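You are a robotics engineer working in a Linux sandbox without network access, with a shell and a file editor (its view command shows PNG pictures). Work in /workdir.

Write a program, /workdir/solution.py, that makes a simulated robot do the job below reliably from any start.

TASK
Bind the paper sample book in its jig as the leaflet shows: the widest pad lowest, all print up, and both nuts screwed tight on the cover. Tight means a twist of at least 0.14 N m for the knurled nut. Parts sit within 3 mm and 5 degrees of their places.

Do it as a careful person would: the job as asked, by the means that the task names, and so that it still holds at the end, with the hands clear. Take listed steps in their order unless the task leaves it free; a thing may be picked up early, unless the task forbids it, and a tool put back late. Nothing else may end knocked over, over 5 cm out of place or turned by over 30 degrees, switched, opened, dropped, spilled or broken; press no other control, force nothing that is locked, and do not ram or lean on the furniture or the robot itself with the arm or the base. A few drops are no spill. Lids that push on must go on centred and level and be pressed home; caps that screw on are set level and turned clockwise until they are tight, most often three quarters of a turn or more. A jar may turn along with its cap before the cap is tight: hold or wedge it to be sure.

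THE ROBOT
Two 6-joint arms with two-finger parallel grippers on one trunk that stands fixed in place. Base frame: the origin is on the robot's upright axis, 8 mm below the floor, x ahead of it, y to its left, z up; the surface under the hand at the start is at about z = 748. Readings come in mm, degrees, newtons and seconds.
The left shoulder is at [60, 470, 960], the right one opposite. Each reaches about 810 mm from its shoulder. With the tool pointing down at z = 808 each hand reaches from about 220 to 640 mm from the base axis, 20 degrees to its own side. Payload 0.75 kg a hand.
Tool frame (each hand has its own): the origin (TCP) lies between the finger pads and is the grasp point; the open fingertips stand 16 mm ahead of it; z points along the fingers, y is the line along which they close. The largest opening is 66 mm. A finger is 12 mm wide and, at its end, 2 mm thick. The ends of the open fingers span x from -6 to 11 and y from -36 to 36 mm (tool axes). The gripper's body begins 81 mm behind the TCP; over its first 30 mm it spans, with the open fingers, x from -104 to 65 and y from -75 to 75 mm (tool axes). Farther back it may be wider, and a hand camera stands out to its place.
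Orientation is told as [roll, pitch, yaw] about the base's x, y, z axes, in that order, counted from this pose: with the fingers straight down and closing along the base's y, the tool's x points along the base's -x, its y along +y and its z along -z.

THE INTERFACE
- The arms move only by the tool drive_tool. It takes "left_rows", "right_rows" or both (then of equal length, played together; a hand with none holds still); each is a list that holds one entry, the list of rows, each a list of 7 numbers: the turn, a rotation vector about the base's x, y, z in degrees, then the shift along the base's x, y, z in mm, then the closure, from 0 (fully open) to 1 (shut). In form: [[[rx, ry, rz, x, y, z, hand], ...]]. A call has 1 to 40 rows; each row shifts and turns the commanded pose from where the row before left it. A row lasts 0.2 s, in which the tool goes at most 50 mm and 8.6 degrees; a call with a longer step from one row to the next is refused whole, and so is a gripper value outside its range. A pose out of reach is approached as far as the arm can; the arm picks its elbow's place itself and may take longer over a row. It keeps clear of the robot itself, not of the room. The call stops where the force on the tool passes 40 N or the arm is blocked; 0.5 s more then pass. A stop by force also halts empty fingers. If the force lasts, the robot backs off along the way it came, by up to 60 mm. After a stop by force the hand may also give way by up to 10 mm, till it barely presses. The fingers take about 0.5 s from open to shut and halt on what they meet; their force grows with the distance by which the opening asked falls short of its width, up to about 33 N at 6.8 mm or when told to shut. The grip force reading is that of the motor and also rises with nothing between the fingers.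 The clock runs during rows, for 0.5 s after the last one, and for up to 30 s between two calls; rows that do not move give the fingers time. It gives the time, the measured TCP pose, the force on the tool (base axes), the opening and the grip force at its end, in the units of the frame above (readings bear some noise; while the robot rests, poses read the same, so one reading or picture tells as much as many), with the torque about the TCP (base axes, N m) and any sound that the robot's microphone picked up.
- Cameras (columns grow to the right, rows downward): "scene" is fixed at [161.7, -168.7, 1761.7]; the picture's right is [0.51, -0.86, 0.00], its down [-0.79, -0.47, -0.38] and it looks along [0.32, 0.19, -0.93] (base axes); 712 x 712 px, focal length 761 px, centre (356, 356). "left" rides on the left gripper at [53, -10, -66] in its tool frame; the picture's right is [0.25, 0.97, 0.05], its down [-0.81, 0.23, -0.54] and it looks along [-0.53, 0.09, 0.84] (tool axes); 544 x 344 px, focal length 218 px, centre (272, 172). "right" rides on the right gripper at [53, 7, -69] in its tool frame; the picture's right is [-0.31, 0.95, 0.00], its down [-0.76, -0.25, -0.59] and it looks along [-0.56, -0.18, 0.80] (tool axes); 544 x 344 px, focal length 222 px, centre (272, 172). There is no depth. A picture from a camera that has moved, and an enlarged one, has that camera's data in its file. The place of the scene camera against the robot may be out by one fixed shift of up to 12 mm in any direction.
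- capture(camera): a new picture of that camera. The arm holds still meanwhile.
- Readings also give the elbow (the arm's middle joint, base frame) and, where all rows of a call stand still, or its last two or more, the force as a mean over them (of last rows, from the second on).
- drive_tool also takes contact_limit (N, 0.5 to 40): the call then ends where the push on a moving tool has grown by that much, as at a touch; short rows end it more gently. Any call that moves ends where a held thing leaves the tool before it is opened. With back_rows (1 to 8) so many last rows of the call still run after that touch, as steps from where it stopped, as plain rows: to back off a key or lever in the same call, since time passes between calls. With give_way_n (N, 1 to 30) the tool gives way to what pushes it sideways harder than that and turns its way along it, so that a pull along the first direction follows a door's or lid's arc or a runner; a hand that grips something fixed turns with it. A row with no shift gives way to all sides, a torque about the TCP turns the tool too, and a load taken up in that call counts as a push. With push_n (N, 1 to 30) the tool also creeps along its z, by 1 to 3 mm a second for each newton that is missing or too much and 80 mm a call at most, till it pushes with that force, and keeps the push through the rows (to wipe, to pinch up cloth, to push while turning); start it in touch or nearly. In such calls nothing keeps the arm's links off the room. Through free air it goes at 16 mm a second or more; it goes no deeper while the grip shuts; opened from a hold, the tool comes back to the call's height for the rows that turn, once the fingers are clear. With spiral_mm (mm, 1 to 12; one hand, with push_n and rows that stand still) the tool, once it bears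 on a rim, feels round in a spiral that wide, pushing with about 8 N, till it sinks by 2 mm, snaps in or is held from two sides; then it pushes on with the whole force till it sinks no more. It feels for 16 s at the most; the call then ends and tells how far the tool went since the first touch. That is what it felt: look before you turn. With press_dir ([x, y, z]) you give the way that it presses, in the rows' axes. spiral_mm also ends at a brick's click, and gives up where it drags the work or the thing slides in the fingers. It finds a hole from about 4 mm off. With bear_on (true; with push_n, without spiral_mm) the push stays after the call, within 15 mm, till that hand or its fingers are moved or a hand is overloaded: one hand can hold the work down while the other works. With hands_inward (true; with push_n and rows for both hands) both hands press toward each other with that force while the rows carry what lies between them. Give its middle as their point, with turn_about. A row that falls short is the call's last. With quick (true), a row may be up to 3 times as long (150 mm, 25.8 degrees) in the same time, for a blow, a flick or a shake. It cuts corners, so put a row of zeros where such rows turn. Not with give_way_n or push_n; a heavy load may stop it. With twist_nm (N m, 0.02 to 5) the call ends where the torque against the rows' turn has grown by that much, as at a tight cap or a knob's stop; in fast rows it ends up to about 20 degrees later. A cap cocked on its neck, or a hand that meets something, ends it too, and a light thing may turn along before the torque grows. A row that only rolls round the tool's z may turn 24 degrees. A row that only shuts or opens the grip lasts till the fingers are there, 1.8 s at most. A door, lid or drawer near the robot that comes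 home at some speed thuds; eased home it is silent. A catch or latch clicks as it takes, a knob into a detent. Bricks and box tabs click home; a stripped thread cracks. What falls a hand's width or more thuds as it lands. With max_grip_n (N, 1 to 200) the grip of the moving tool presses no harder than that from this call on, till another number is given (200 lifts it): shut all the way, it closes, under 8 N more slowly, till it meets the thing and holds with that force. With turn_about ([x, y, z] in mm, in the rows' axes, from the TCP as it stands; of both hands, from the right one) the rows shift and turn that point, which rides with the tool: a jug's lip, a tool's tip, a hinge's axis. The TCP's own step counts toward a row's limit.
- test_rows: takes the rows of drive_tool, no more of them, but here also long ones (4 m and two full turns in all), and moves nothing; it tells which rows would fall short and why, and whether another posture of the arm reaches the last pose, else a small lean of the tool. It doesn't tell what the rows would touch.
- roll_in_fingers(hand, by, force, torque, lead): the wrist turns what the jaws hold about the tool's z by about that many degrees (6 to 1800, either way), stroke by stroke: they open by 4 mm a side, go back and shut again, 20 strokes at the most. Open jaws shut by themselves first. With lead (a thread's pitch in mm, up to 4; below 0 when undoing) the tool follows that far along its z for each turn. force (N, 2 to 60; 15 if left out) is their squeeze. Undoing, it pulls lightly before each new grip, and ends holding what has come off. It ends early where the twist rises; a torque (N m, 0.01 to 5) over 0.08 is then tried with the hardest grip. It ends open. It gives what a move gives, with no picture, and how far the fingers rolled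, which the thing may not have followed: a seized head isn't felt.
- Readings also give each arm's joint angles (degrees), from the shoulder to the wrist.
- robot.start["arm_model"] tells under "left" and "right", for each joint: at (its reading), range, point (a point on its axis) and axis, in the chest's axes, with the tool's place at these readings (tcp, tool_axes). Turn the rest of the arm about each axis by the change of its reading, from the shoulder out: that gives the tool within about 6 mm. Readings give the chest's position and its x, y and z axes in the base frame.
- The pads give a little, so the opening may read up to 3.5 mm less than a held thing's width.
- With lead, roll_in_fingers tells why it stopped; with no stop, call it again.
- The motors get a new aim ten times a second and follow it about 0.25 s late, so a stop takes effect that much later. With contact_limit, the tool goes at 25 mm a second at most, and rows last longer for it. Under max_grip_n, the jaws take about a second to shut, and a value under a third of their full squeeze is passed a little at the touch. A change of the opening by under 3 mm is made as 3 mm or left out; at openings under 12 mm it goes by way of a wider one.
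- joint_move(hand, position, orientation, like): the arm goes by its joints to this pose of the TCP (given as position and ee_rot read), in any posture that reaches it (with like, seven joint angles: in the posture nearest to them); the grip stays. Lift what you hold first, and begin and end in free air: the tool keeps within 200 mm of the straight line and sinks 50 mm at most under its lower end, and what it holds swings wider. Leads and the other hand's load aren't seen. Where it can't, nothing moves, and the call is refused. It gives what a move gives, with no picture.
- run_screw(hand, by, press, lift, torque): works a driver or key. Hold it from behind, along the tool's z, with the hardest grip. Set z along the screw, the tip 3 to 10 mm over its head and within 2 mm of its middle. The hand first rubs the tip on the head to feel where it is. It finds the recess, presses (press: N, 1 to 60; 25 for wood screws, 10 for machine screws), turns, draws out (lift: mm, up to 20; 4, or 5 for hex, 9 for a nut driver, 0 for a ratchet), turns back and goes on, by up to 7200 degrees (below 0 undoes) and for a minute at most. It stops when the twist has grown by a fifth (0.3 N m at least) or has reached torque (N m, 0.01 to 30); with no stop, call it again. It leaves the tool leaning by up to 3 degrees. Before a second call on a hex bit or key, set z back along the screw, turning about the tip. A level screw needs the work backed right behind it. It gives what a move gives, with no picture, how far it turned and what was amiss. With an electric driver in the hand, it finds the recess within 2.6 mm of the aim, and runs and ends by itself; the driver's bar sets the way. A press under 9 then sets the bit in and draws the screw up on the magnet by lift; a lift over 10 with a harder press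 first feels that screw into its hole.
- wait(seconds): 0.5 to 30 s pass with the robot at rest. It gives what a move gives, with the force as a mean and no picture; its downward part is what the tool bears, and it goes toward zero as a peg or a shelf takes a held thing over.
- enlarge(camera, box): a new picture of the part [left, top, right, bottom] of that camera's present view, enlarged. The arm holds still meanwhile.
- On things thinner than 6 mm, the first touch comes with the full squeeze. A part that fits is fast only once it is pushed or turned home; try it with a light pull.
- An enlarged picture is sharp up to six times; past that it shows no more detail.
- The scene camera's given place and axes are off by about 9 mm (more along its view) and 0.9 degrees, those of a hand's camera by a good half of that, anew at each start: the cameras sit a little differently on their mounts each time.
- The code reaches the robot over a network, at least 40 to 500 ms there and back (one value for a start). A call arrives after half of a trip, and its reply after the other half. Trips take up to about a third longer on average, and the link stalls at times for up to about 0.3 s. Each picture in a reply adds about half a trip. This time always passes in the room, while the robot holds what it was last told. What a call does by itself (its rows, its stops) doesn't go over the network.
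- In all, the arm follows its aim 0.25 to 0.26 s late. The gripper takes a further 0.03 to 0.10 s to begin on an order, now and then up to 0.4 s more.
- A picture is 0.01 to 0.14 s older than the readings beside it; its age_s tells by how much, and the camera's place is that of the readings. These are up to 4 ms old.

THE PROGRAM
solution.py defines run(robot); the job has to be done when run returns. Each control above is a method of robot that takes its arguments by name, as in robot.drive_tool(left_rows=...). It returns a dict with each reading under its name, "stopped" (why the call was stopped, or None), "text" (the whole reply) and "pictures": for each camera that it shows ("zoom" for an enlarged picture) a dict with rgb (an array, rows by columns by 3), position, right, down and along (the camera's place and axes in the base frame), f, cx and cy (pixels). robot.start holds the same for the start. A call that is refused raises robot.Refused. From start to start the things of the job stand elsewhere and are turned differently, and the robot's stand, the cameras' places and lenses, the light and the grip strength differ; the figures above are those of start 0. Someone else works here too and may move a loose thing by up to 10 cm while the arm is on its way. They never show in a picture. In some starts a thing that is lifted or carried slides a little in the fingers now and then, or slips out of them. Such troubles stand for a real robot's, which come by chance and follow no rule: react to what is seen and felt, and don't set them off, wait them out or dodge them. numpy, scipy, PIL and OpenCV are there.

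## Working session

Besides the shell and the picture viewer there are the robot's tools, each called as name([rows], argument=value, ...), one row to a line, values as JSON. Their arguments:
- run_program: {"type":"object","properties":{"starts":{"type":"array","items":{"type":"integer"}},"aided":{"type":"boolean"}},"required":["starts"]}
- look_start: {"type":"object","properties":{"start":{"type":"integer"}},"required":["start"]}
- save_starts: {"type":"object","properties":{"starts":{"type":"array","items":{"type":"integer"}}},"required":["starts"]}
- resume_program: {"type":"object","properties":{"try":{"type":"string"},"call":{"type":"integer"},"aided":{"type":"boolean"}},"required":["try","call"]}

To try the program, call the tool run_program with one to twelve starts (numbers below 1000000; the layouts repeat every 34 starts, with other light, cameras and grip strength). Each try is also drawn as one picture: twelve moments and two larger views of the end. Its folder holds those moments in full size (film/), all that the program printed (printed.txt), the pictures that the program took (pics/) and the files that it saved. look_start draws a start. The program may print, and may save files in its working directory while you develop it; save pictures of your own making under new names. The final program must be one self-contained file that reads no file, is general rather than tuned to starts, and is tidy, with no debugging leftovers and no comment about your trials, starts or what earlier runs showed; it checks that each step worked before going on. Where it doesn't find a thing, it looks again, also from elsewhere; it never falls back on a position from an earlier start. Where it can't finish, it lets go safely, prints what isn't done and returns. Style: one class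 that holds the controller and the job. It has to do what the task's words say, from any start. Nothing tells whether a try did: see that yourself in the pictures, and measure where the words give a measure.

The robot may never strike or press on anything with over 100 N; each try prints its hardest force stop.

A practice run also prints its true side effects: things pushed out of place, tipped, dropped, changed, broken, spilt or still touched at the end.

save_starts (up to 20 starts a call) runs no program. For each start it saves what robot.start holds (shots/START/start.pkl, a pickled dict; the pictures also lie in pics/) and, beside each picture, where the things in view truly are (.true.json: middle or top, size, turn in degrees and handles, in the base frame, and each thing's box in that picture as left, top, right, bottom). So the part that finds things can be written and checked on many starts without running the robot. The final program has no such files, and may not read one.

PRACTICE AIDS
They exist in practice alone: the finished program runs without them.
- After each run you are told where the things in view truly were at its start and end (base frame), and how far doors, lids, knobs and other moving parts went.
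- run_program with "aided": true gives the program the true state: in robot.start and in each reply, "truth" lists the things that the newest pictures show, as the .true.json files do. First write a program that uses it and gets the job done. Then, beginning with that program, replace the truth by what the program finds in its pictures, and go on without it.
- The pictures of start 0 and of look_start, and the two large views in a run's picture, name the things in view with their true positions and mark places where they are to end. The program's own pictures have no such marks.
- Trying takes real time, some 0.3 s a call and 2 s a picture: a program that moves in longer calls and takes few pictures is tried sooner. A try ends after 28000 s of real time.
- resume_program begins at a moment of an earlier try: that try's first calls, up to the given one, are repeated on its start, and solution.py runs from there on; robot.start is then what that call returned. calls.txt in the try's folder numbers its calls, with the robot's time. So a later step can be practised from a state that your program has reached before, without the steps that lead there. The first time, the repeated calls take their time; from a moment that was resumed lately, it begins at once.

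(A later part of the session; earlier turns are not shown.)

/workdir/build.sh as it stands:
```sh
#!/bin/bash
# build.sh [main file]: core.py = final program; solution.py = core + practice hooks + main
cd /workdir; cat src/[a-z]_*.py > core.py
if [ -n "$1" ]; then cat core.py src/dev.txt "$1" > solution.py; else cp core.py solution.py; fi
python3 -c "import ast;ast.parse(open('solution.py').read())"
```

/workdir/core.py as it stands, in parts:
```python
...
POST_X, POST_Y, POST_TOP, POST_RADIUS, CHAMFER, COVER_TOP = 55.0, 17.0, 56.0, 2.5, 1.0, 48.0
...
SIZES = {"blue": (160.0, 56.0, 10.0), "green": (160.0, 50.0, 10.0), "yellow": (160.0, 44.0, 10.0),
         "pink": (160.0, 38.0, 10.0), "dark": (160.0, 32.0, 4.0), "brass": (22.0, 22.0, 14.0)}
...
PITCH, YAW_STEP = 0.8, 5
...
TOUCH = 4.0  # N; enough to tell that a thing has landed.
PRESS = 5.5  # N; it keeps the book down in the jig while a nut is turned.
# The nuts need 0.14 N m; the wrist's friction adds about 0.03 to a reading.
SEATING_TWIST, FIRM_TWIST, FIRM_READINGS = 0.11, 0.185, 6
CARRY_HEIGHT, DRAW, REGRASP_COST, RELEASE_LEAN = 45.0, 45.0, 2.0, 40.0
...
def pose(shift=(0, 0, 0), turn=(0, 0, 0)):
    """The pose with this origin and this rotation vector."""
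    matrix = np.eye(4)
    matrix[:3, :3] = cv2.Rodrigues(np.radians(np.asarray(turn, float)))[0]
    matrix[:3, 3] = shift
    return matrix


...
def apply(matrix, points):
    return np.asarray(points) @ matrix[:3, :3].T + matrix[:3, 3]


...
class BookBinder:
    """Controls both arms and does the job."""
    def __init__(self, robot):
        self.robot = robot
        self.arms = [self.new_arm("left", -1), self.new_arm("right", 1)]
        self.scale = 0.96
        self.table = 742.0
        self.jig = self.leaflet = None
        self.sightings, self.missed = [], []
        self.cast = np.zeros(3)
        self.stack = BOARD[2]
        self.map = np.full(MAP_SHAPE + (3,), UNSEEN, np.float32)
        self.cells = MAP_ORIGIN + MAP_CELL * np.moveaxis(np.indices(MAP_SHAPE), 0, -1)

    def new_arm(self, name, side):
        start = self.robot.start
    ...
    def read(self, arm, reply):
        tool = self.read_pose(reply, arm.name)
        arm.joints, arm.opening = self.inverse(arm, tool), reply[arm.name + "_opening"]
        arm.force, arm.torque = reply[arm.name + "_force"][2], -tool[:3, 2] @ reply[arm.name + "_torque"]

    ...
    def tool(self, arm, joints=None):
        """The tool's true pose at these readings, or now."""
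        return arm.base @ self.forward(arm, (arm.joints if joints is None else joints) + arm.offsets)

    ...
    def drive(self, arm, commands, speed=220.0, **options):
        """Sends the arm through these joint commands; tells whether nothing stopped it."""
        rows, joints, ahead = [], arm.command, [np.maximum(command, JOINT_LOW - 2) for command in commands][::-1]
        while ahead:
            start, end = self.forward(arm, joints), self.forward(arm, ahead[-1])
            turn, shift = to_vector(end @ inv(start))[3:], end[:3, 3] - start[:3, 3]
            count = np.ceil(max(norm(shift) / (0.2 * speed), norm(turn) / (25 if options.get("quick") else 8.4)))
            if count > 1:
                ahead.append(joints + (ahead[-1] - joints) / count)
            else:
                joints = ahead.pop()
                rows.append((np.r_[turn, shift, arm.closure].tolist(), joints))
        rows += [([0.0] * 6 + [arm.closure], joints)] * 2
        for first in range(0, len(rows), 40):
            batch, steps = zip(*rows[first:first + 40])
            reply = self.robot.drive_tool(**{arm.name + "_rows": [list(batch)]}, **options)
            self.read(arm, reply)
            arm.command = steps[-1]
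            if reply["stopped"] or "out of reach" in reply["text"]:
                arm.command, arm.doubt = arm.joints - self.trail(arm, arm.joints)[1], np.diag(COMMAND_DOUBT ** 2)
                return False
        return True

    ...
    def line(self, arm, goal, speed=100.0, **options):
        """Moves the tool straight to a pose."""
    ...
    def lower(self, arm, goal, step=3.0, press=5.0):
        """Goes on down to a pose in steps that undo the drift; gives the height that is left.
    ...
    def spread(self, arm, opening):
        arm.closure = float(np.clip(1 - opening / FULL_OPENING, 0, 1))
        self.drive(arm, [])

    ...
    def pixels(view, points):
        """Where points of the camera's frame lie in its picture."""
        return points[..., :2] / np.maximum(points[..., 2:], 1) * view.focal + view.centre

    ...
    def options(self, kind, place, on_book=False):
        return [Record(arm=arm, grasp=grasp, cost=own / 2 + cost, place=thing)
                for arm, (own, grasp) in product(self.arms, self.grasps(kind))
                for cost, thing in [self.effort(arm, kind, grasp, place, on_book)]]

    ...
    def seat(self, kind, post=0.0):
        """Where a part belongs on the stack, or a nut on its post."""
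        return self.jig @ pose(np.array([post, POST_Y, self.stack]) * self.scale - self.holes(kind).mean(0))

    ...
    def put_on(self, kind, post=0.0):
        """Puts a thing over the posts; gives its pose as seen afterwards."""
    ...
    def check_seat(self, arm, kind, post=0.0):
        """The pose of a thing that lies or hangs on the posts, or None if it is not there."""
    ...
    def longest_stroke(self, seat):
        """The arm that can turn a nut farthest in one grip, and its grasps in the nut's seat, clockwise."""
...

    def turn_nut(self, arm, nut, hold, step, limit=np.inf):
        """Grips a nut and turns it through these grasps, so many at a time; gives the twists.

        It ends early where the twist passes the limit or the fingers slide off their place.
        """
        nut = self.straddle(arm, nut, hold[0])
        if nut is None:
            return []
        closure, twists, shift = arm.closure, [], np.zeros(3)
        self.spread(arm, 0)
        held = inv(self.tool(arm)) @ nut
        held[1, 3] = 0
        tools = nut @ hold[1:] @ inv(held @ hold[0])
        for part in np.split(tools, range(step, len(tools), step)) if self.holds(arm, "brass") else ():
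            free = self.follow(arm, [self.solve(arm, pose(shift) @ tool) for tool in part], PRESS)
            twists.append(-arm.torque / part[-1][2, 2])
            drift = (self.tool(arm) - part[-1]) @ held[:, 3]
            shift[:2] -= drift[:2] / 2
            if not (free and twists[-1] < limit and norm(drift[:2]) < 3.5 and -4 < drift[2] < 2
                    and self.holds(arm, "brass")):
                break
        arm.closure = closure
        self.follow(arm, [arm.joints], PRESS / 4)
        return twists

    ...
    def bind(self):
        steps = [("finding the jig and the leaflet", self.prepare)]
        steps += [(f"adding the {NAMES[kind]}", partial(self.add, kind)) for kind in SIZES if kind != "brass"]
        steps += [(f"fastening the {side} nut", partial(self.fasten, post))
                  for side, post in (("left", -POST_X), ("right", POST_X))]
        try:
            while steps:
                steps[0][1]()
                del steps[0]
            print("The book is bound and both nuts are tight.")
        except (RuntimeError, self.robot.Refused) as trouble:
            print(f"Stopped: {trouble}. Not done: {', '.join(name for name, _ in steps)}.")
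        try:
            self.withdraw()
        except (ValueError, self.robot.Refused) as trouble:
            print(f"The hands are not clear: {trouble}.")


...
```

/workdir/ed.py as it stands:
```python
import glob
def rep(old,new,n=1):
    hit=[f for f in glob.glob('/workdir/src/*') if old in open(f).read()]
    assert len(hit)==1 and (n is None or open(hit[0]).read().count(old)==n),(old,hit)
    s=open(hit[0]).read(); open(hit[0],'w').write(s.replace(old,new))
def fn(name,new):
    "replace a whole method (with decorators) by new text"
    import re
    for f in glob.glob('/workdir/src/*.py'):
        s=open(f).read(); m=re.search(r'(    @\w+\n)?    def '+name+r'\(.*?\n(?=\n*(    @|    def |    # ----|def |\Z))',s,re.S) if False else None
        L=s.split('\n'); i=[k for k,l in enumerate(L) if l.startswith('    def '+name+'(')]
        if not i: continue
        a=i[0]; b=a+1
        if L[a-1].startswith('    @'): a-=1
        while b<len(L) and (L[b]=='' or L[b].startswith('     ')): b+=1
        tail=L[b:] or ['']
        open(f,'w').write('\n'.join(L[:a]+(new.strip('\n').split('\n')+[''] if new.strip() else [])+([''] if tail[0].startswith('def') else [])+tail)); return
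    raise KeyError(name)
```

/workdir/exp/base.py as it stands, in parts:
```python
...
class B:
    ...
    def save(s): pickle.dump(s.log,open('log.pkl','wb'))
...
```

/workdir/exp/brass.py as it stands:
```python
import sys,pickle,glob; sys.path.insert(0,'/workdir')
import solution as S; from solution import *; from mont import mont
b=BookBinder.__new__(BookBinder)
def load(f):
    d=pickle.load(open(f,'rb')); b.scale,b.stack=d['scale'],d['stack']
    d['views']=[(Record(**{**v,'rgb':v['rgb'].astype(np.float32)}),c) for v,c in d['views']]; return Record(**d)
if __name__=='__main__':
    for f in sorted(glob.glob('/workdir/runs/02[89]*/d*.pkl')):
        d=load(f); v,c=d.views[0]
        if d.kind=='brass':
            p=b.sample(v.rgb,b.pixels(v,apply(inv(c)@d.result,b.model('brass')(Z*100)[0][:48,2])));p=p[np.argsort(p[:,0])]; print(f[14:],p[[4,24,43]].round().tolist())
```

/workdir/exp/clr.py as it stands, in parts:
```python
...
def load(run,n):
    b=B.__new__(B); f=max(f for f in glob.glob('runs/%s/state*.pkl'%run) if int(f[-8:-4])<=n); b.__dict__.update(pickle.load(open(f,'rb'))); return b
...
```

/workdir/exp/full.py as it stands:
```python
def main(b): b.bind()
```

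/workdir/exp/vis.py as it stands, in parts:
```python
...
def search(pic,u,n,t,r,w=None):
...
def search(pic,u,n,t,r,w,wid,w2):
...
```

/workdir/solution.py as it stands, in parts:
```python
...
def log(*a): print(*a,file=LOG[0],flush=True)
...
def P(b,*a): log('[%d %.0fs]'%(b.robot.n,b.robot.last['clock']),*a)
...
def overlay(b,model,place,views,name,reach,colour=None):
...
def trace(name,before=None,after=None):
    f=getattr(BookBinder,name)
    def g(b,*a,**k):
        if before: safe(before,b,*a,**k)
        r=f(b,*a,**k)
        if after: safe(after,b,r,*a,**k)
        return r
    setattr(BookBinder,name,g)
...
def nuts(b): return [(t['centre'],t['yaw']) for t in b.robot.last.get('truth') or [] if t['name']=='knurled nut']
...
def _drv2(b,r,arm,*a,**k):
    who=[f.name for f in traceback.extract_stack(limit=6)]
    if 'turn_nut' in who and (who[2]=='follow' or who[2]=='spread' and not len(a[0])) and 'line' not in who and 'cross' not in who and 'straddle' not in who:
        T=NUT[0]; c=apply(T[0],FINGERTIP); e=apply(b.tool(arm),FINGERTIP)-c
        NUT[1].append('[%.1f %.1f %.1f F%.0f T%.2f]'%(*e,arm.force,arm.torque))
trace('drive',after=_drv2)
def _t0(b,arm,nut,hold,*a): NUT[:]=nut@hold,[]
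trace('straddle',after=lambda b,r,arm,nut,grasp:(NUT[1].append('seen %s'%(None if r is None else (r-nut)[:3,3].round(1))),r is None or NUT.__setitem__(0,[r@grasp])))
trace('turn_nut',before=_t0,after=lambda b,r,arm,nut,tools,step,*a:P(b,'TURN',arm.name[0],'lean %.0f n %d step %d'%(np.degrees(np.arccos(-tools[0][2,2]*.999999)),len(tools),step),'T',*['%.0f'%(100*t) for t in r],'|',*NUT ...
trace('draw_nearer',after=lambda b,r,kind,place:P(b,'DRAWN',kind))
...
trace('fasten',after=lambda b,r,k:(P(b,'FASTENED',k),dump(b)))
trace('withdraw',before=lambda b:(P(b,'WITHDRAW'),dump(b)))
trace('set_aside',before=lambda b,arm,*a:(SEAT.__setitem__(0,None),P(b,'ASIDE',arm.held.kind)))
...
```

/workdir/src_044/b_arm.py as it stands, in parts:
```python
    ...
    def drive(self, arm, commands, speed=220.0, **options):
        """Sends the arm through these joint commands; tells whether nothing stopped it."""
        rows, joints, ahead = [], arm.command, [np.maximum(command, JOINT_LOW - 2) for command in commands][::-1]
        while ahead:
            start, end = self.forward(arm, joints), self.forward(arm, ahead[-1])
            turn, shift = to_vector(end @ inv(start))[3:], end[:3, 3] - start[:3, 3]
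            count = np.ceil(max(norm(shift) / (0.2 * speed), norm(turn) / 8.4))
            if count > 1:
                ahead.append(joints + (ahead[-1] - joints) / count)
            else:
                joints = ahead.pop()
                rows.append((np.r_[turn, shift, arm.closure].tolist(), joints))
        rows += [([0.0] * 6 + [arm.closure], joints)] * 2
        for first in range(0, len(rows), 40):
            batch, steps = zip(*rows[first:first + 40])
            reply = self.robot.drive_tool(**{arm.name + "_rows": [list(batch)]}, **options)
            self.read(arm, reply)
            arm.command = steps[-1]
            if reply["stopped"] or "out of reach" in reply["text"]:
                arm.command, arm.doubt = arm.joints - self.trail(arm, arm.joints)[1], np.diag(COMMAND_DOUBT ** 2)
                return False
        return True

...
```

```bash
cd /workdir && python3 - <<'E'
from ed import *
rep('''norm(turn) / (25 if options.get("quick") else 8.4)))''','''norm(turn) / 8.4))''')
rep('''step, limit=np.inf):
        """Grips a nut and turns it through these grasps, so many at a time; gives the twists.

        It ends early where the twist passes the limit or the fingers slide off their place.
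''','''step, limit=np.inf, clamp=False):
        """Grips a nut and turns it through these grasps, so many at a time; gives the twists.

        It ends early where the twist passes the limit or the fingers slide off their place.
        With clamp, the fingertips bear on the cover and press the stack together meanwhile.
''')
rep('''np.zeros(3)
        self.spread(arm, 0)
''','''np.zeros(3)
        if clamp:
            self.spread(arm, SIZES["brass"][1] * self.scale + 5)
            self.lower(arm, pose(-12 * Z) @ nut @ hold[0], press=TOUCH)
        self.spread(arm, 0)
''')
fn('fasten','''
    def tighten(self, nut, readings):
        """Runs a nut down in long strokes and tries it in short ones, till so many readings show it to be tight."""
        twists, firm = [], 0
        for _ in range(14):
            place = self.seat("brass", nut.post)
            place[:3, 3], height = nut.pose[:3, 3], nut.pose[2, 3] - place[2, 3]
            if firm >= readings and height < 1.5:
                return place
            for _ in range(5):
                if max(twists, default=0) > SEATING_TWIST:
                    twists = self.turn_nut(nut.arm, place, nut.short, 1)
                    firm += np.sum(twists > np.median(nut.idle) + FIRM_TWIST) * (height < 1.5)
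                else:
                    step = 5 if height > 1.3 else 3
                    twists = self.turn_nut(nut.arm, place, nut.long, step, SEATING_TWIST)
                    nut.idle += twists
                    down = np.clip(height, 0, PITCH * min(len(twists) * step, len(nut.long)) * YAW_STEP / 360)
                    place, height = pose(-Z * down) @ place, height - down
                if not twists or firm >= readings:
                    break
            self.line(nut.arm, pose(40 * Z) @ self.tool(nut.arm))
            nut.pose = self.check_seat(nut.arm, "brass", nut.post)
            if nut.pose is None:
                raise RuntimeError("a nut is no longer in its place")
        raise RuntimeError("a nut does not get tight")

    def fasten(self, post):
        """Sets a nut on a post and screws it down, at last against the clamped stack."""
        nut = Record(post=post, pose=self.put_on("brass", post), idle=[])
        nut.arm, nut.long = self.longest_stroke(self.seat("brass", post))
        nut.short = nut.long[min(len(nut.long) // 2 - 1, len(nut.long) - 10):][:10]
        place = self.tighten(nut, 2)
        for _ in range(3):
            self.turn_nut(nut.arm, place, nut.short, 1, clamp=True)
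        self.line(nut.arm, pose(45 * Z) @ self.tool(nut.arm))
        self.nuts.append(nut)

    def try_nuts(self):
        """Tightening one nut may ease the other, so both are tried at the end."""
        for nut in reversed(self.nuts):
            self.tighten(nut, FIRM_READINGS)
''')
rep('''self.sightings, self.missed = [], []''','''self.sightings, self.missed, self.nuts = [], [], []''')
rep('''# The nuts need 0.14 N m; the wrist's friction adds about 0.03 to a reading.
SEATING_TWIST, FIRM_TWIST, FIRM_READINGS = 0.11, 0.185, 6''','''# N m; the nuts need 0.14. A firm twist is counted from what the wrist reads while a nut runs freely.
SEATING_TWIST, FIRM_TWIST, FIRM_READINGS = 0.11, 0.15, 5''')
rep('''("right", POST_X))]
''','''("right", POST_X))]
        steps += [("trying both nuts", self.try_nuts)]
''')
rep("def _t0(b,arm,nut,hold,*a):","def _t0(b,arm,nut,hold,*a,**k):")
rep("after=lambda b,r,arm,nut,tools,step,*a:P(b,'TURN',arm.name[0],","after=lambda b,r,arm,nut,tools,step,*a,**k:P(b,'TURN',arm.name[0]+'C'*len(k),")
rep("and 'straddle' not in who:","and 'straddle' not in who and 'lower' not in who:")
rep("trace('withdraw',","trace('tighten',before=lambda b,nut,n:P(b,'TIGHTEN',nut.post,n),after=lambda b,r,nut,n:P(b,'TIGHT idle %.3f'%np.median(nut.idle)))\ntrace('withdraw',")
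E
./build.sh exp/full.py; python3 -c "
import numpy as np; print(np.sum([]>np.median([1.,2])+.1), np.sum([3,1]>np.median([1.,2])+.1))"; for s in 1 9 20 22 23 25 30 33 42 103 117 131; do python3 - <<E
import pickle; R=pickle.load(open('/workdir/runs/044_start$s/rec.pkl','rb')); print($s,max(r[2].get('left_gripper_force',0) for r in R),end='; ')
E
done
```

```text
0 1
1 32.8; 9 33.8; 20 24.0; 22 25.0; 23 21.8; 25 31.9; 30 30.8; 33 33.8; 42 22.9; 103 33.9; 117 33.9; 131 28.0; 
```

run_program(starts=[20,23,42,200,201,202,203,204,205,206,208,209], aided=true)

```text
start 20: the program ran to its end; ended at 2615 s after 1627 calls; force stops 0; side effects: none; picture: runs/047_start20/film.png
truly, at the start (base frame, mm): sample pad middle [468.0, -277.0, 750.0], turned -168.0 degrees; sample pad middle [442.0, 217.0, 760.0], turned 146.0 degrees; sample pad middle [639.0, 238.0, 750.0], turned 161.0 degrees; sample pad middle [404.0, -431.0, 750.0], turned -14.0 degrees; front cover middle [551.0, 66.0, 756.0], turned -90.0 degrees; knurled nut middle [330.0, -32.0, 752.0], turned -24.0 degrees; knurled nut middle [381.0, -28.0, 752.0], turned -54.0 degrees; paper rest middle [372.0, -267.0, 752.0], turned -97.0 degrees; back board middle [452.0, -49.0, 779.0], turned -97.0 degrees; paper rest middle [466.0, 181.0, 752.0], turned -102.0 degrees; leaflet middle [692.0, -129.0, 889.0], turned -96.0 degrees
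truly, at the end (base frame, mm): sample pad middle [452.0, -50.0, 762.0], turned -97.0 degrees; sample pad middle [455.0, -50.0, 771.0], turned -97.0 degrees; sample pad middle [457.0, -50.0, 780.0], turned -97.0 degrees; sample pad middle [459.0, -51.0, 789.0], turned -97.0 degrees; front cover middle [462.0, -50.0, 796.0], turned -97.0 degrees; knurled nut middle [461.0, -102.0, 804.0], turned 78.0 degrees; knurled nut middle [474.0, -1.0, 804.0], turned -173.0 degrees; dinosaur skull middle [352.0, -596.0, 774.0], turned -151.0 degrees; neck frill middle [348.0, -663.0, 789.0], turned -151.0 degrees; horn piece middle [270.0, -642.0, 778.0], turned -151.0 degrees; rocket fin middle [357.0, 631.0, 773.0], turned -111.0 degrees; small leg frame middle [376.0, -712.0, 803.0], turned -151.0 degrees; rocket fin middle [403.0, 614.0, 773.0], turned -111.0 degrees; rocket fin middle [448.0, 596.0, 773.0], turned -111.0 degrees; fin holder middle [425.0, 605.0, 752.0], turned -111.0 degrees; large leg frame middle [403.0, -762.0, 808.0], turned -151.0 degrees
The book is bound and both nuts are tight.

start 23: the program ran to its end; ended at 2479 s after 1415 calls; force stops 0; side effects: none; picture: runs/047_start23/film.png
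truly, at the start (base frame, mm): sample pad middle [371.0, -169.0, 752.0], turned 3.0 degrees; sample pad middle [332.0, 324.0, 760.0], turned 126.0 degrees; sample pad middle [353.0, 51.0, 749.0], turned -51.0 degrees; sample pad middle [556.0, -152.0, 749.0], turned -109.0 degrees; front cover middle [412.0, 392.0, 757.0], turned 129.0 degrees; knurled nut middle [319.0, -18.0, 751.0], turned -114.0 degrees; knurled nut middle [585.0, 135.0, 751.0], turned -121.0 degrees; paper rest middle [422.0, 334.0, 750.0], turned -71.0 degrees; back board middle [468.0, 37.0, 778.0], turned -87.0 degrees; paper rest middle [412.0, -195.0, 750.0], turned -91.0 degrees
truly, at the end (base frame, mm): sample pad middle [468.0, 37.0, 760.0], turned -87.0 degrees; sample pad middle [470.0, 38.0, 770.0], turned -87.0 degrees; sample pad middle [473.0, 38.0, 779.0], turned -87.0 degrees; sample pad middle [476.0, 38.0, 788.0], turned -87.0 degrees; front cover middle [478.0, 38.0, 795.0], turned -88.0 degrees; knurled nut middle [486.0, -14.0, 803.0], turned -76.0 degrees; knurled nut middle [481.0, 90.0, 803.0], turned -86.0 degrees; dinosaur skull middle [426.0, -658.0, 776.0], turned -47.0 degrees; small leg frame middle [548.0, -599.0, 809.0], turned -47.0 degrees; neck frill middle [501.0, -643.0, 794.0], turned -47.0 degrees; large leg frame middle [595.0, -554.0, 815.0], turned -47.0 degrees; paper rest middle [422.0, 334.0, 750.0], turned -71.0 degrees; leg holder middle [525.0, -621.0, 753.0], turned -47.0 degrees; horn piece middle [500.0, -736.0, 781.0], turned -47.0 degrees
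The book is bound and both nuts are tight.

start 42: the program ran to its end; ended at 2504 s after 1593 calls; force stops 0; side effects: none; picture: runs/047_start42/film.png
truly, at the start (base frame, mm): 
truly, at the end (base frame, mm): sample pad middle [478.0, 30.0, 758.0], turned -87.0 degrees; sample pad middle [481.0, 30.0, 767.0], turned -86.0 degrees; sample pad middle [484.0, 30.0, 777.0], turned -86.0 degrees; sample pad middle [487.0, 30.0, 787.0], turned -86.0 degrees; front cover middle [489.0, 31.0, 794.0], turned -86.0 degrees; knurled nut middle [498.0, -23.0, 803.0], turned -115.0 degrees; knurled nut middle [491.0, 85.0, 803.0], turned -1.0 degrees; rocket fin middle [278.0, 695.0, 771.0], turned -80.0 degrees; rocket fin middle [331.0, 704.0, 771.0], turned -80.0 degrees; rocket fin middle [384.0, 714.0, 771.0], turned -80.0 degrees; fin holder middle [305.0, 699.0, 747.0], turned -80.0 degrees; dinosaur skull middle [434.0, -696.0, 768.0], turned -75.0 degrees; neck frill middle [497.0, -716.0, 783.0], turned -75.0 degrees; small leg frame middle [550.0, -701.0, 797.0], turned -75.0 degrees
The book is bound and both nuts are tight.

start 200: the program ran to its end; ended at 3252 s after 1779 calls; force stops 0; side effects: none; picture: runs/047_start200/film.png
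truly, at the start (base frame, mm): sample pad middle [408.0, -199.0, 757.0], turned -147.0 degrees; sample pad middle [438.0, 207.0, 754.0], turned 118.0 degrees; sample pad middle [589.0, 273.0, 747.0], turned -8.0 degrees; sample pad middle [694.0, -337.0, 745.0], turned -27.0 degrees; front cover middle [430.0, -21.0, 742.0], turned 108.0 degrees; knurled nut middle [605.0, -70.0, 746.0], turned 167.0 degrees; knurled nut middle [540.0, -182.0, 746.0], turned -30.0 degrees; paper rest middle [515.0, 268.0, 745.0], turned -100.0 degrees; paper rest middle [431.0, -272.0, 746.0], turned -105.0 degrees; back board middle [542.0, -24.0, 774.0], turned -96.0 degrees
truly, at the end (base frame, mm): sample pad middle [542.0, -24.0, 756.0], turned -96.0 degrees; sample pad middle [545.0, -24.0, 766.0], turned -96.0 degrees; sample pad middle [547.0, -24.0, 775.0], turned -96.0 degrees; sample pad middle [550.0, -24.0, 785.0], turned -96.0 degrees; front cover middle [553.0, -24.0, 791.0], turned -96.0 degrees; knurled nut middle [552.0, -78.0, 800.0], turned 58.0 degrees; knurled nut middle [564.0, 27.0, 800.0], turned 176.0 degrees; dinosaur skull middle [380.0, -587.0, 770.0], turned -99.0 degrees; neck frill middle [434.0, -635.0, 787.0], turned -99.0 degrees; small leg frame middle [495.0, -645.0, 802.0], turned -99.0 degrees; horn piece middle [363.0, -688.0, 775.0], turned -99.0 degrees; rocket fin middle [409.0, 692.0, 769.0], turned -125.0 degrees; rocket fin middle [452.0, 662.0, 769.0], turned -125.0 degrees; large leg frame middle [555.0, -655.0, 807.0], turned -99.0 degrees; rocket fin middle [495.0, 632.0, 769.0], turned -125.0 degrees; leg holder middle [464.0, -640.0, 748.0], turned -99.0 degrees
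The book is bound and both nuts are tight.

start 201: the program ran to its end; ended at 1619 s after 1055 calls; force stops 0; side effects: none; picture: runs/047_start201/film.png
truly, at the start (base frame, mm): sample pad middle [662.0, -430.0, 748.0], turned 34.0 degrees; sample pad middle [298.0, 213.0, 759.0], turned 93.0 degrees; sample pad middle [550.0, 114.0, 757.0], turned 98.0 degrees; sample pad middle [429.0, -281.0, 758.0], turned -168.0 degrees; front cover middle [432.0, 238.0, 756.0], turned 117.0 degrees; knurled nut middle [348.0, -116.0, 750.0], turned -39.0 degrees; knurled nut middle [534.0, -94.0, 750.0], turned -143.0 degrees; paper rest middle [407.0, -351.0, 749.0], turned -84.0 degrees; back board middle [431.0, -88.0, 779.0], turned -93.0 degrees; paper rest middle [408.0, 163.0, 749.0], turned -86.0 degrees; leaflet middle [685.0, -101.0, 878.0], turned -93.0 degrees
truly, at the end (base frame, mm): sample pad middle [431.0, -88.0, 760.0], turned -93.0 degrees; sample pad middle [433.0, -88.0, 770.0], turned -93.0 degrees; sample pad middle [436.0, -88.0, 779.0], turned -93.0 degrees; sample pad middle [440.0, -88.0, 789.0], turned -93.0 degrees; front cover middle [442.0, -88.0, 796.0], turned -93.0 degrees; knurled nut middle [451.0, -34.0, 805.0], turned -150.0 degrees; knurled nut middle [445.0, -143.0, 809.0], turned 159.0 degrees; large leg frame middle [452.0, -671.0, 808.0], turned -46.0 degrees; small leg frame middle [410.0, -712.0, 802.0], turned -46.0 degrees; paper rest middle [407.0, -351.0, 749.0], turned -84.0 degrees; neck frill middle [368.0, -754.0, 788.0], turned -46.0 degrees; dinosaur skull middle [300.0, -768.0, 772.0], turned -46.0 degrees; leg holder middle [389.0, -733.0, 751.0], turned -46.0 degrees
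Stopped: a nut is no longer in its place. Not done: fastening the right nut, trying both nuts.

start 202: the program ran to its end; ended at 2061 s after 1293 calls; force stops 0; side effects: none; picture: runs/047_start202/film.png
truly, at the start (base frame, mm): sample pad middle [328.0, -91.0, 748.0], turned -70.0 degrees; sample pad middle [336.0, 105.0, 748.0], turned 39.0 degrees; sample pad middle [515.0, 161.0, 757.0], turned 110.0 degrees; sample pad middle [355.0, -378.0, 754.0], turned 107.0 degrees; front cover middle [600.0, 320.0, 745.0], turned 3.0 degrees; knurled nut middle [527.0, -336.0, 750.0], turned -19.0 degrees; knurled nut middle [533.0, -178.0, 750.0], turned 56.0 degrees; rocket fin middle [279.0, 601.0, 769.0], turned -95.0 degrees; rocket fin middle [326.0, 597.0, 769.0], turned -95.0 degrees; rocket fin middle [373.0, 594.0, 769.0], turned -95.0 degrees; fin holder middle [350.0, 595.0, 748.0], turned -95.0 degrees; back board middle [449.0, -21.0, 778.0], turned -92.0 degrees; rocket fin middle [420.0, 590.0, 769.0], turned -95.0 degrees; paper rest middle [377.0, -263.0, 748.0], turned -92.0 degrees; leaflet middle [634.0, 834.0, 868.0], turned -92.0 degrees; leaflet middle [681.0, -52.0, 868.0], turned -95.0 degrees
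truly, at the end (base frame, mm): sample pad middle [449.0, -20.0, 759.0], turned -92.0 degrees; sample pad middle [452.0, -20.0, 769.0], turned -92.0 degrees; sample pad middle [454.0, -20.0, 779.0], turned -92.0 degrees; sample pad middle [458.0, -20.0, 789.0], turned -92.0 degrees; front cover middle [461.0, -20.0, 796.0], turned -92.0 degrees; knurled nut middle [464.0, -75.0, 805.0], turned 113.0 degrees; knurled nut middle [468.0, 34.0, 805.0], turned -33.0 degrees; fin holder middle [350.0, 595.0, 748.0], turned -95.0 degrees; small leg frame middle [430.0, -751.0, 805.0], turned -73.0 degrees; large leg frame middle [489.0, -733.0, 811.0], turned -73.0 degrees; dinosaur skull middle [300.0, -748.0, 773.0], turned -73.0 degrees; neck frill middle [370.0, -768.0, 790.0], turned -73.0 degrees; leg holder middle [400.0, -760.0, 751.0], turned -73.0 degrees; paper rest middle [376.0, -264.0, 748.0], turned -92.0 degrees
The book is bound and both nuts are tight.

start 203: the program ran to its end; ended at 2231 s after 1424 calls; force stops 0; side effects: none; picture: runs/047_start203/film.png
truly, at the start (base frame, mm): sample pad middle [607.0, -248.0, 766.0], turned -55.0 degrees; sample pad middle [390.0, 125.0, 762.0], turned -10.0 degrees; sample pad middle [638.0, 325.0, 761.0], turned -149.0 degrees; sample pad middle [467.0, -316.0, 754.0], turned -121.0 degrees; front cover middle [595.0, 65.0, 751.0], turned -81.0 degrees; knurled nut middle [363.0, -135.0, 756.0], turned 2.0 degrees; knurled nut middle [341.0, -62.0, 756.0], turned -130.0 degrees; back board middle [507.0, -1.0, 783.0], turned -84.0 degrees; paper rest middle [524.0, -250.0, 756.0], turned -39.0 degrees; paper rest middle [492.0, 269.0, 756.0], turned -53.0 degrees
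truly, at the end (base frame, mm): sample pad middle [507.0, -1.0, 765.0], turned -85.0 degrees; sample pad middle [510.0, 0.0, 775.0], turned -85.0 degrees; sample pad middle [512.0, 0.0, 784.0], turned -85.0 degrees; sample pad middle [515.0, 0.0, 793.0], turned -84.0 degrees; front cover middle [518.0, 1.0, 800.0], turned -84.0 degrees; knurled nut middle [528.0, -51.0, 808.0], turned 70.0 degrees; knurled nut middle [518.0, 52.0, 808.0], turned 95.0 degrees; rocket fin middle [277.0, 636.0, 778.0], turned -87.0 degrees; rocket fin middle [329.0, 639.0, 778.0], turned -87.0 degrees; rocket fin middle [381.0, 641.0, 778.0], turned -87.0 degrees; fin holder middle [303.0, 637.0, 756.0], turned -87.0 degrees; horn piece middle [474.0, -692.0, 783.0], turned -133.0 degrees; dinosaur skull middle [539.0, -621.0, 778.0], turned -133.0 degrees; neck frill middle [557.0, -687.0, 794.0], turned -133.0 degrees
The book is bound and both nuts are tight.

start 204: the program ran to its end; ended at 2487 s after 1429 calls; force stops 0; side effects: none; picture: runs/047_start204/film.png
truly, at the start (base frame, mm): sample pad middle [497.0, -214.0, 753.0], turned 90.0 degrees; sample pad middle [338.0, 320.0, 764.0], turned 91.0 degrees; sample pad middle [687.0, 237.0, 753.0], turned -22.0 degrees; sample pad middle [299.0, -234.0, 761.0], turned 44.0 degrees; front cover middle [323.0, 0.0, 750.0], turned -59.0 degrees; knurled nut middle [586.0, -353.0, 755.0], turned 63.0 degrees; knurled nut middle [524.0, -75.0, 755.0], turned 2.0 degrees; paper rest middle [352.0, -262.0, 754.0], turned -96.0 degrees; back board middle [440.0, -24.0, 782.0], turned -96.0 degrees; paper rest middle [453.0, 254.0, 754.0], turned -87.0 degrees; leaflet middle [693.0, -48.0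, 890.0], turned -96.0 degrees
truly, at the end (base frame, mm): sample pad middle [440.0, -24.0, 764.0], turned -96.0 degrees; sample pad middle [442.0, -23.0, 773.0], turned -96.0 degrees; sample pad middle [445.0, -23.0, 782.0], turned -96.0 degrees; sample pad middle [448.0, -24.0, 792.0], turned -96.0 degrees; front cover middle [450.0, -24.0, 798.0], turned -96.0 degrees; knurled nut middle [450.0, -76.0, 807.0], turned -42.0 degrees; knurled nut middle [460.0, 26.0, 807.0], turned -6.0 degrees; small leg frame middle [410.0, -647.0, 812.0], turned -68.0 degrees; large leg frame middle [469.0, -623.0, 818.0], turned -68.0 degrees; neck frill middle [351.0, -672.0, 797.0], turned -68.0 degrees; rocket fin middle [390.0, 615.0, 778.0], turned -135.0 degrees; rocket fin middle [428.0, 577.0, 778.0], turned -135.0 degrees; dinosaur skull middle [277.0, -659.0, 779.0], turned -68.0 degrees; rocket fin middle [352.0, 653.0, 778.0], turned -135.0 degrees; rocket fin middle [314.0, 691.0, 778.0], turned -135.0 degrees; fin holder middle [371.0, 634.0, 755.0], turned -135.0 degrees
The book is bound and both nuts are tight.

start 205: the program ran to its end; ended at 2953 s after 1419 calls; force stops 0; side effects: none; picture: runs/047_start205/film.png
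truly, at the start (base frame, mm): sample pad middle [332.0, -96.0, 740.0], turned 32.0 degrees; sample pad middle [327.0, 98.0, 748.0], turned 97.0 degrees; sample pad middle [545.0, 198.0, 753.0], turned 77.0 degrees; sample pad middle [519.0, -370.0, 740.0], turned 107.0 degrees; front cover middle [598.0, 215.0, 737.0], turned -91.0 degrees; knurled nut middle [520.0, -120.0, 742.0], turned 36.0 degrees; knurled nut middle [599.0, -284.0, 742.0], turned 79.0 degrees; paper rest middle [447.0, 204.0, 742.0], turned -92.0 degrees; small leg frame middle [383.0, -733.0, 793.0], turned -93.0 degrees; large leg frame middle [440.0, -736.0, 798.0], turned -93.0 degrees; neck frill middle [327.0, -730.0, 779.0], turned -93.0 degrees; dinosaur skull middle [272.0, -692.0, 763.0], turned -93.0 degrees; horn piece middle [268.0, -786.0, 768.0], turned -93.0 degrees; leg holder middle [355.0, -731.0, 743.0], turned -93.0 degrees; back board middle [458.0, -42.0, 769.0], turned -92.0 degrees; leaflet middle [722.0, -11.0, 868.0], turned -92.0 degrees
truly, at the end (base frame, mm): sample pad middle [458.0, -42.0, 751.0], turned -93.0 degrees; sample pad middle [460.0, -42.0, 761.0], turned -93.0 degrees; sample pad middle [463.0, -41.0, 770.0], turned -93.0 degrees; sample pad middle [465.0, -42.0, 779.0], turned -93.0 degrees; front cover middle [468.0, -42.0, 786.0], turned -93.0 degrees; knurled nut middle [476.0, 9.0, 794.0], turned 22.0 degrees; knurled nut middle [471.0, -94.0, 794.0], turned -117.0 degrees; small leg frame middle [383.0, -733.0, 793.0], turned -93.0 degrees; dinosaur skull middle [272.0, -692.0, 763.0], turned -93.0 degrees; neck frill middle [327.0, -730.0, 779.0], turned -93.0 degrees; large leg frame middle [440.0, -736.0, 798.0], turned -93.0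 degrees; leg holder middle [355.0, -731.0, 743.0], turned -93.0 degrees; horn piece middle [268.0, -786.0, 768.0], turned -93.0 degrees; paper rest middle [383.0, -284.0, 741.0], turned -92.0 degrees
The book is bound and both nuts are tight.

start 206: the program ran to its end; ended at 2393 s after 1406 calls; force stops 0; side effects: none; picture: runs/047_start206/film.png
truly, at the start (base frame, mm): sample pad middle [537.0, -62.0, 748.0], turned 91.0 degrees; sample pad middle [348.0, 102.0, 752.0], turned -2.0 degrees; sample pad middle [521.0, 130.0, 760.0], turned 136.0 degrees; sample pad middle [537.0, -332.0, 748.0], turned 10.0 degrees; front cover middle [400.0, 305.0, 745.0], turned 143.0 degrees; knurled nut middle [286.0, -11.0, 750.0], turned 45.0 degrees; knurled nut middle [346.0, -421.0, 750.0], turned -142.0 degrees; back board middle [438.0, -33.0, 778.0], turned -95.0 degrees; paper rest middle [351.0, -271.0, 749.0], turned -95.0 degrees; paper rest middle [468.0, 249.0, 749.0], turned 57.0 degrees; leaflet middle [690.0, -57.0, 874.0], turned -95.0 degrees
truly, at the end (base frame, mm): sample pad middle [438.0, -33.0, 759.0], turned -96.0 degrees; sample pad middle [441.0, -34.0, 769.0], turned -96.0 degrees; sample pad middle [444.0, -34.0, 779.0], turned -96.0 degrees; sample pad middle [447.0, -34.0, 789.0], turned -96.0 degrees; front cover middle [449.0, -33.0, 796.0], turned -95.0 degrees; knurled nut middle [460.0, 19.0, 804.0], turned 29.0 degrees; knurled nut middle [449.0, -88.0, 804.0], turned -106.0 degrees; dinosaur skull middle [296.0, -680.0, 773.0], turned -109.0 degrees; neck frill middle [341.0, -736.0, 789.0], turned -109.0 degrees; small leg frame middle [398.0, -755.0, 804.0], turned -109.0 degrees;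 large leg frame middle [455.0, -775.0, 809.0], turned -109.0 degrees; horn piece middle [264.0, -775.0, 778.0], turned -109.0 degrees; leg holder middle [370.0, -745.0, 751.0], turned -109.0 degrees; paper rest middle [351.0, -271.0, 749.0], turned -95.0 degrees
The book is bound and both nuts are tight.

start 208: the program ran to its end; ended at 2252 s after 1344 calls; force stops 0; side effects: none; picture: runs/047_start208/film.png
truly, at the start (base frame, mm): sample pad middle [506.0, -236.0, 737.0], turned -80.0 degrees; sample pad middle [259.0, 258.0, 749.0], turned -89.0 degrees; sample pad middle [518.0, 303.0, 745.0], turned -87.0 degrees; sample pad middle [302.0, -180.0, 737.0], turned -19.0 degrees; front cover middle [390.0, 260.0, 746.0], turned 98.0 degrees; knurled nut middle [249.0, 47.0, 739.0], turned -15.0 degrees; knurled nut middle [289.0, -19.0, 739.0], turned -79.0 degrees; back board middle [409.0, -25.0, 766.0], turned -88.0 degrees; paper rest middle [385.0, 260.0, 738.0], turned -82.0 degrees; paper rest middle [346.0, -313.0, 738.0], turned -69.0 degrees; leaflet middle [662.0, -14.0, 872.0], turned -88.0 degrees
truly, at the end (base frame, mm): sample pad middle [409.0, -25.0, 748.0], turned -88.0 degrees; sample pad middle [412.0, -25.0, 757.0], turned -88.0 degrees; sample pad middle [414.0, -25.0, 767.0], turned -88.0 degrees; sample pad middle [417.0, -25.0, 776.0], turned -88.0 degrees; front cover middle [419.0, -24.0, 782.0], turned -88.0 degrees; knurled nut middle [426.0, -75.0, 791.0], turned 137.0 degrees; knurled nut middle [423.0, 27.0, 791.0], turned -176.0 degrees; small leg frame middle [400.0, -675.0, 792.0], turned -87.0 degrees; neck frill middle [341.0, -678.0, 778.0], turned -87.0 degrees; large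 leg frame middle [458.0, -671.0, 797.0], turned -87.0 degrees; dinosaur skull middle [280.0, -645.0, 762.0], turned -87.0 degrees; rocket fin middle [310.0, 664.0, 760.0], turned -98.0 degrees; rocket fin middle [261.0, 670.0, 760.0], turned -98.0 degrees; rocket fin middle [212.0, 677.0, 760.0], turned -98.0 degrees; leg holder middle [370.0, -677.0, 740.0], turned -87.0 degrees; fin holder middle [237.0, 674.0, 739.0], turned -98.0 degrees
The book is bound and both nuts are tight.

start 209: the program ran to its end; ended at 2402 s after 1504 calls; force stops 0; side effects: none; picture: runs/047_start209/film.png
truly, at the start (base frame, mm): sample pad middle [485.0, -271.0, 761.0], turned -140.0 degrees; sample pad middle [392.0, 320.0, 761.0], turned 86.0 degrees; sample pad middle [522.0, 293.0, 758.0], turned -159.0 degrees; sample pad middle [370.0, 100.0, 749.0], turned 79.0 degrees; front cover middle [552.0, 157.0, 750.0], turned 92.0 degrees; knurled nut middle [292.0, -151.0, 751.0], turned 17.0 degrees; knurled nut middle [491.0, -81.0, 751.0], turned -35.0 degrees; paper rest middle [488.0, -209.0, 750.0], turned -116.0 degrees; back board middle [482.0, 94.0, 780.0], turned -92.0 degrees; paper rest middle [475.0, 376.0, 750.0], turned -94.0 degrees
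truly, at the end (base frame, mm): sample pad middle [482.0, 94.0, 761.0], turned -93.0 degrees; sample pad middle [486.0, 94.0, 771.0], turned -93.0 degrees; sample pad middle [488.0, 94.0, 780.0], turned -93.0 degrees; sample pad middle [491.0, 94.0, 790.0], turned -93.0 degrees; front cover middle [494.0, 93.0, 797.0], turned -93.0 degrees; knurled nut middle [502.0, 147.0, 806.0], turned -59.0 degrees; small leg frame middle [461.0, -597.0, 805.0], turned -66.0 degrees; dinosaur skull middle [337.0, -612.0, 774.0], turned -66.0 degrees; neck frill middle [407.0, -622.0, 790.0], turned -66.0 degrees; large leg frame middle [516.0, -573.0, 810.0], turned -66.0 degrees; horn piece middle [377.0, -703.0, 779.0], turned -66.0 degrees; leg holder middle [434.0, -610.0, 752.0], turned -66.0 degrees; rocket fin middle [388.0, 739.0, 774.0], turned -138.0 degrees; paper rest middle [475.0, 377.0, 750.0], turned -94.0 degrees; rocket fin middle [353.0, 778.0, 774.0], turned -138.0 degrees
The book is bound and both nuts are tight.
```

```bash
cd /workdir && cp -r src src_047 && python3 summ.py 047 | grep -v -E "^(20|23|42) "; cat > exp/yaw.py <<'E'
import pickle,re,sys,glob,numpy as np
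for d in sorted(glob.glob('/workdir/runs/%s*'%sys.argv[1])):
    R=pickle.load(open(d+'/rec.pkl','rb')); L=open(d+'/log.txt').read().split('\n'); E={-55:[],55:[]}; n0=0; post=None; out=[]
    cy=[t['centre'][1] for r in R for t in r[2].get('truth') or [] if t['name']=='back board']; cy=cy[-1] if cy else 0
    for l in L:
        m=re.match(r'\[(\d+) (\d+)s\] +(\w+)(.*)',l)
        if not m: continue
        n=int(m[1])
        if m[3]=='TIGHTEN': post=int(float(m[4].split()[0])); ph='a' if m[4].split()[1]=='2' else 'v'; n0=n
        if m[3]=='TIGHT' and ph=='v': post=None
        if m[3]=='FASTENED': post=None
        if m[3] in('TURN','SEAT') and post:
            Y=[t['yaw'] for i in range(n0+1,n+1) for t in R[i][2].get('truth') or [] if t['name']=='knurled nut' and t['centre'][2]>785 and (t['centre'][1]-cy)*post<0]
            T=[int(x) for x in l.split(' T ')[1].split('|')[0].split()] if m[3]=='TURN' else None
            E[post].append(('c' if 'C lean' in l else ph,Y[-1] if Y else None,T,re.search(r'lean (\d+)',l)[1] if T is not None else '')); n0=n
    for post,e in E.items():
        if not e: continue
        s='L'+e[0][3]
        for ph in 'acv':
            I=[i for i in range(len(e)-1) if e[i][0]==ph and e[i][2] is not None]
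            D=['?' if None in(e[i][1],e[i+1][1]) else int((e[i][1]-e[i+1][1]+20)%360-20) for i in I]
            s+=' %s%d'%(ph,len(I))+(str(D[:5]).replace(' ','').replace("'",'') if ph!='a' else '')+'pk%d'%max([max(e[i][2],default=0) for i in I],default=0)
        out.append(s)
    print(d.split('start')[1],'grip %.0f'%max(r[2].get('left_gripper_force',0) for r in R),' | '.join(out))
E
python3 exp/yaw.py 047; tail -22 runs/047_start201/log.txt | cut -c1-250
```

```text
200 | br r40 ASIDE@101 | bl r0* | bl r30 e14 s20 | gr l5* | gr r30 e18 s28 | ye l0* | ye r30 e16 s8 | pi r20* | pi r30 e19 s16 | da r15* | da r30 e16 s13 | br r38 e30 t32/0 pk27 OK | br r20 e25 t21/0 pk28 OK t5/0 [1779 3252s] e
201 | br r18 ASIDE@105 | bl r5 e21 s21 | gr l30 e20 s14 | ye l30* !!275 SURVEY@302 | ye l15* | ye r5 e17 s0 e17 s25 | pi r15 e19 s11 | da l25 e18 s5 | br r15 !!567 e1 LOST@567 NOSEAT@576 | br r15 e28 t17/0 pk23 OK | br r10 e27 NOSEAT@1054 t1/1 [1055 1619s] e
202 | bl r15 MISS@92 | bl r10 e18 s23 | gr l20 e15 s18 | ye l15* | ye r15 e15 s11 | pi r20 e15 s7 | da l20 e17 s11 | br r25 e27 t20/0 pk21 OK | br r12 e27 t11/0 pk27 OK t6/0 [1293 2061s] e
203 | bl r20* | bl r30 e16 s18 | gr l25 e15 s20 | ye l10* | ye l30 e19 s14 | pi r30 e13 s38 | da l30 e16 s6 | br l18 e28 t20/0 pk23 OK | br r22 e31 t22/0 pk17 OK t5/0 [1424 2231s] e
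204 | br r20 ASIDE@102 | bl r10 e17 s25 | gr l25 e20 s16 | ye l-25 e15 s0 e13 s0 e15 s0 e17 s0 e13 s0 e16 s26 | pi r20 e16 s16 | da r15 e15 s3 | br r25 e44 t22/0 pk23 OK | br r12 e31 t12/0 pk26 OK t5/0 [1429 2487s] e
205 | br r10 ASIDE@102 | bl r10 e17 s27 | gr l25 e15 s21 | ye l25 e20 s16 | pi r15 e16 s8 | da l30 e16 s13 | br r22 e27 t28/0 pk23 OK | br r15 e26 t12/0 pk27 OK t4/0 [1419 2952s] e
206 | bl r15* | bl r5 e16 s25 | gr l-20 e15 s18 | ye l-10* MISS@252 | ye l0* | ye r20 e15 s11 | pi r5 e17 s8 | da l25 e20 s0 e14 s6 | br l18 e32 t24/0 pk22 OK | br r15 e32 t13/0 pk29 OK t4/0 [1406 2393s] e
208 | bl r10 e14 s22 | gr l10 !!165 MISS@168 | gr l10 e17 s15 | ye l20 e16 s32 | pi r15 e17 s0 e15 s8 | da l20 e16 s4 | br r18 e28 t13/0 pk22 OK | br r20 e26 t14/0 pk17 OK t6/0 [1344 2252s] e
209 | bl r5* | bl l20 MISS@121 | bl l25 !!145 e5 LOST@148 NOSEAT@157 SURVEY@232 | bl l20 e17 s20 | gr l15 e19 s17 | ye l5 e17 s25 | pi l10 e20 s17 | da l20* | da l15 e16 s20 | br l35 e26 t11/0 pk25 OK | br r30 !!957 MISS@960 | br r30 e28 t22/0 pk22 OK t5/0 [1504 2402s] e
20 grip 24 L20 a23pk18 c3[39,40,-3]pk16 v8[0,0,0,-1,0]pk20 | L0 a8pk25 c3[44,43,0]pk13 v9[0,0,0,0,0]pk22
200 grip 34 L35 a29pk34 c3[44,42,-9]pk21 v3[1,0,-1]pk29 | L25 a18pk33 c3[44,44,0]pk19 v2[0,0]pk34
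201 grip 34 L10 a14pk31 c2[?,?]pk12 v0[]pk0 | L0 a1pk0 c0[]pk0 v0[]pk0
202 grip 34 L15 a17pk24 c3[43,43,-1]pk12 v3[0,-1,0]pk35 | L0 a8pk30 c3[44,44,0]pk15 v3[0,0,0]pk28
203 grip 34 L20 a17pk29 c3[42,44,-9]pk16 v2[1,0]pk29 | L25 a19pk19 c3[45,42,0]pk17 v3[0,0,0]pk27
204 grip 34 L15 a19pk25 c3[43,43,-2]pk14 v2[1,-1]pk32 | L0 a9pk32 c3[43,44,0]pk10 v3[0,0,0]pk30
205 grip 32 L20 a25pk26 c3[43,44,-2]pk12 v2[0,0]pk30 | L0 a9pk30 c3[44,44,0]pk13 v2[1,-1]pk30
206 grip 33 L15 a21pk26 c3[42,43,-2]pk14 v2[0,0]pk32 | L0 a10pk34 c3[44,43,0]pk16 v2[0,0]pk31
208 grip 26 L0 a10pk25 c3[41,42,-3]pk12 v3[0,0,0]pk29 | L0 a11pk23 c3[43,44,0]pk12 v3[0,0,0]pk25
209 grip 34 L0 a8pk26 c3[44,40,-9]pk14 v2[0,0]pk33 | L20 a19pk26 c3[43,45,0]pk16 v3[1,0,0]pk29
23 grip 22 L0 a10pk25 c3[44,43,-10]pk12 v4[0,0,0,0]pk23 | L25 a19pk19 c3[44,43,-1]pk18 v8[0,0,0,0,0]pk20
42 grip 23 L0 a9pk23 c3[?,?,?]pk13 v3[?,?,?]pk24 | L25 a26pk19 c3[?,?,?]pk17 v4[?,?,?,?]pk25
[1022 1565s]      holes [-0.52  2.33  6.7 ] lag2 0.27 Fz 0.5 lower
[1023 1567s]      holes [-1.01  2.25  3.56] lag2 0.31 Fz 0.6 lower
[1024 1568s]      holes [-0.89  0.42  3.47] lag2 0.36 Fz 1.1 lower
[1025 1569s]      holes [ 0.96 -3.05  2.87] lag2 0.20 Fz 1.4 lower
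[1026 1570s]      holes [ 0.44 -2.37  0.34] lag2 0.20 Fz 2.2 lower
[1027 1571s]      holes [ 0.41 -2.51  0.24] lag2 -0.08 Fz 8.9 lower
[1028 1571s]   fit 257 measure_held share 0.67 hits 48 moved [ 0.13  0.07  0.13  0.38 -0.74 -0.  ]
[1028 1571s]   fit 258 measure_held share 0.67 hits 48 moved [ 0.14  0.08  0.13  0.44 -0.79 -0.  ]
[1029 1573s]      holes [-0.76 -0.62 -1.77] lag2 0.01 Fz -0.1 follow
[1029 1573s] ENGAGED True
[1038 1583s]   fit 261 check_seat share 0.53 hits 76 moved [-1.59  1.38  1.41  4.71  6.49 -0.  ]
[1038 1583s] SEAT brass [-1.57  1.26  4.44  4.71  6.48 -0.01]
[1038 1583s] TIGHTEN 55.0 2
[1041 1595s]   fit 262 straddle share 0.38 hits 27 moved [ 1.36 -0.24 -0.11  0.    0.   -0.  ]
[1043 1597s]   fit 263 straddle share 0.33 hits 24 moved [ 1.33 -0.4  -0.13  0.    0.   -0.  ]
[1045 1599s]   fit 264 straddle share 0.39 hits 28 moved [ 1.36 -0.39 -0.12 -0.    0.   -0.  ]
[1047 1601s]   fit 265 straddle share 0.39 hits 28 moved [ 1.41 -0.23 -0.09 -0.    0.   -0.  ]
[1047 1601s] TURN r lean 0 n 68 step 5 T | seen None
[1054 1612s]   fit 268 check_seat share 0.42 hits 61 moved [-0.23 -0.84  1.91 -0.61 -0.65  0.  ]
[1054 1612s] SEAT brass None
[1054 1612s] WITHDRAW
[1055 1619s] end cpu 72
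```

```bash
cd /workdir && cat > exp/nutv.py <<'E'
from brass import *
S.LOG[0]=open('/dev/null','w'); BookBinder.fit=S._fit
out=[]
for f in sys.argv[1:]:
    d=load(f)
    S.overlay(b,b.nut_edges,d.result,d.views,'/tmp/o.jpg',1); im=Image.open('/tmp/o.jpg'); x=0
    for v,c in d.views:
        p=b.pixels(v,apply(inv(c)@d.result,Z*8))*2; q=v.focal/apply(inv(c)@d.result,Z*8)[2]*46; raw=Image.fromarray(v.rgb.astype(np.uint8))
        out.append(np.vstack([np.array(im.crop((x+p[0]-q,p[1]-q,x+p[0]+q,p[1]+q)).resize((300,300))),np.array(raw.crop(tuple(np.array((p[0]-q,p[1]-q,p[0]+q,p[1]+q))/2)).resize((300,300)))])); x+=2*v.rgb.shape[1]
Image.fromarray(np.hstack(out)).save('/workdir/pics/a.png')
E
ls runs/047_start201/d10*; PYTHONPATH=$PYTHONPATH:exp python3 exp/nutv.py runs/047_start201/d1028* runs/047_start201/d1038* runs/047_start201/d1041*
```

```text
runs/047_start201/d1002_measure_held.pkl
runs/047_start201/d1004_measure_held.pkl
runs/047_start201/d1013_measure_held.pkl
runs/047_start201/d1019_measure_held.pkl
runs/047_start201/d1028_measure_held.pkl
runs/047_start201/d1038_check_seat.pkl
runs/047_start201/d1041_straddle.pkl
runs/047_start201/d1043_straddle.pkl
runs/047_start201/d1045_straddle.pkl
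runs/047_start201/d1047_straddle.pkl
runs/047_start201/d1054_check_seat.pkl
```

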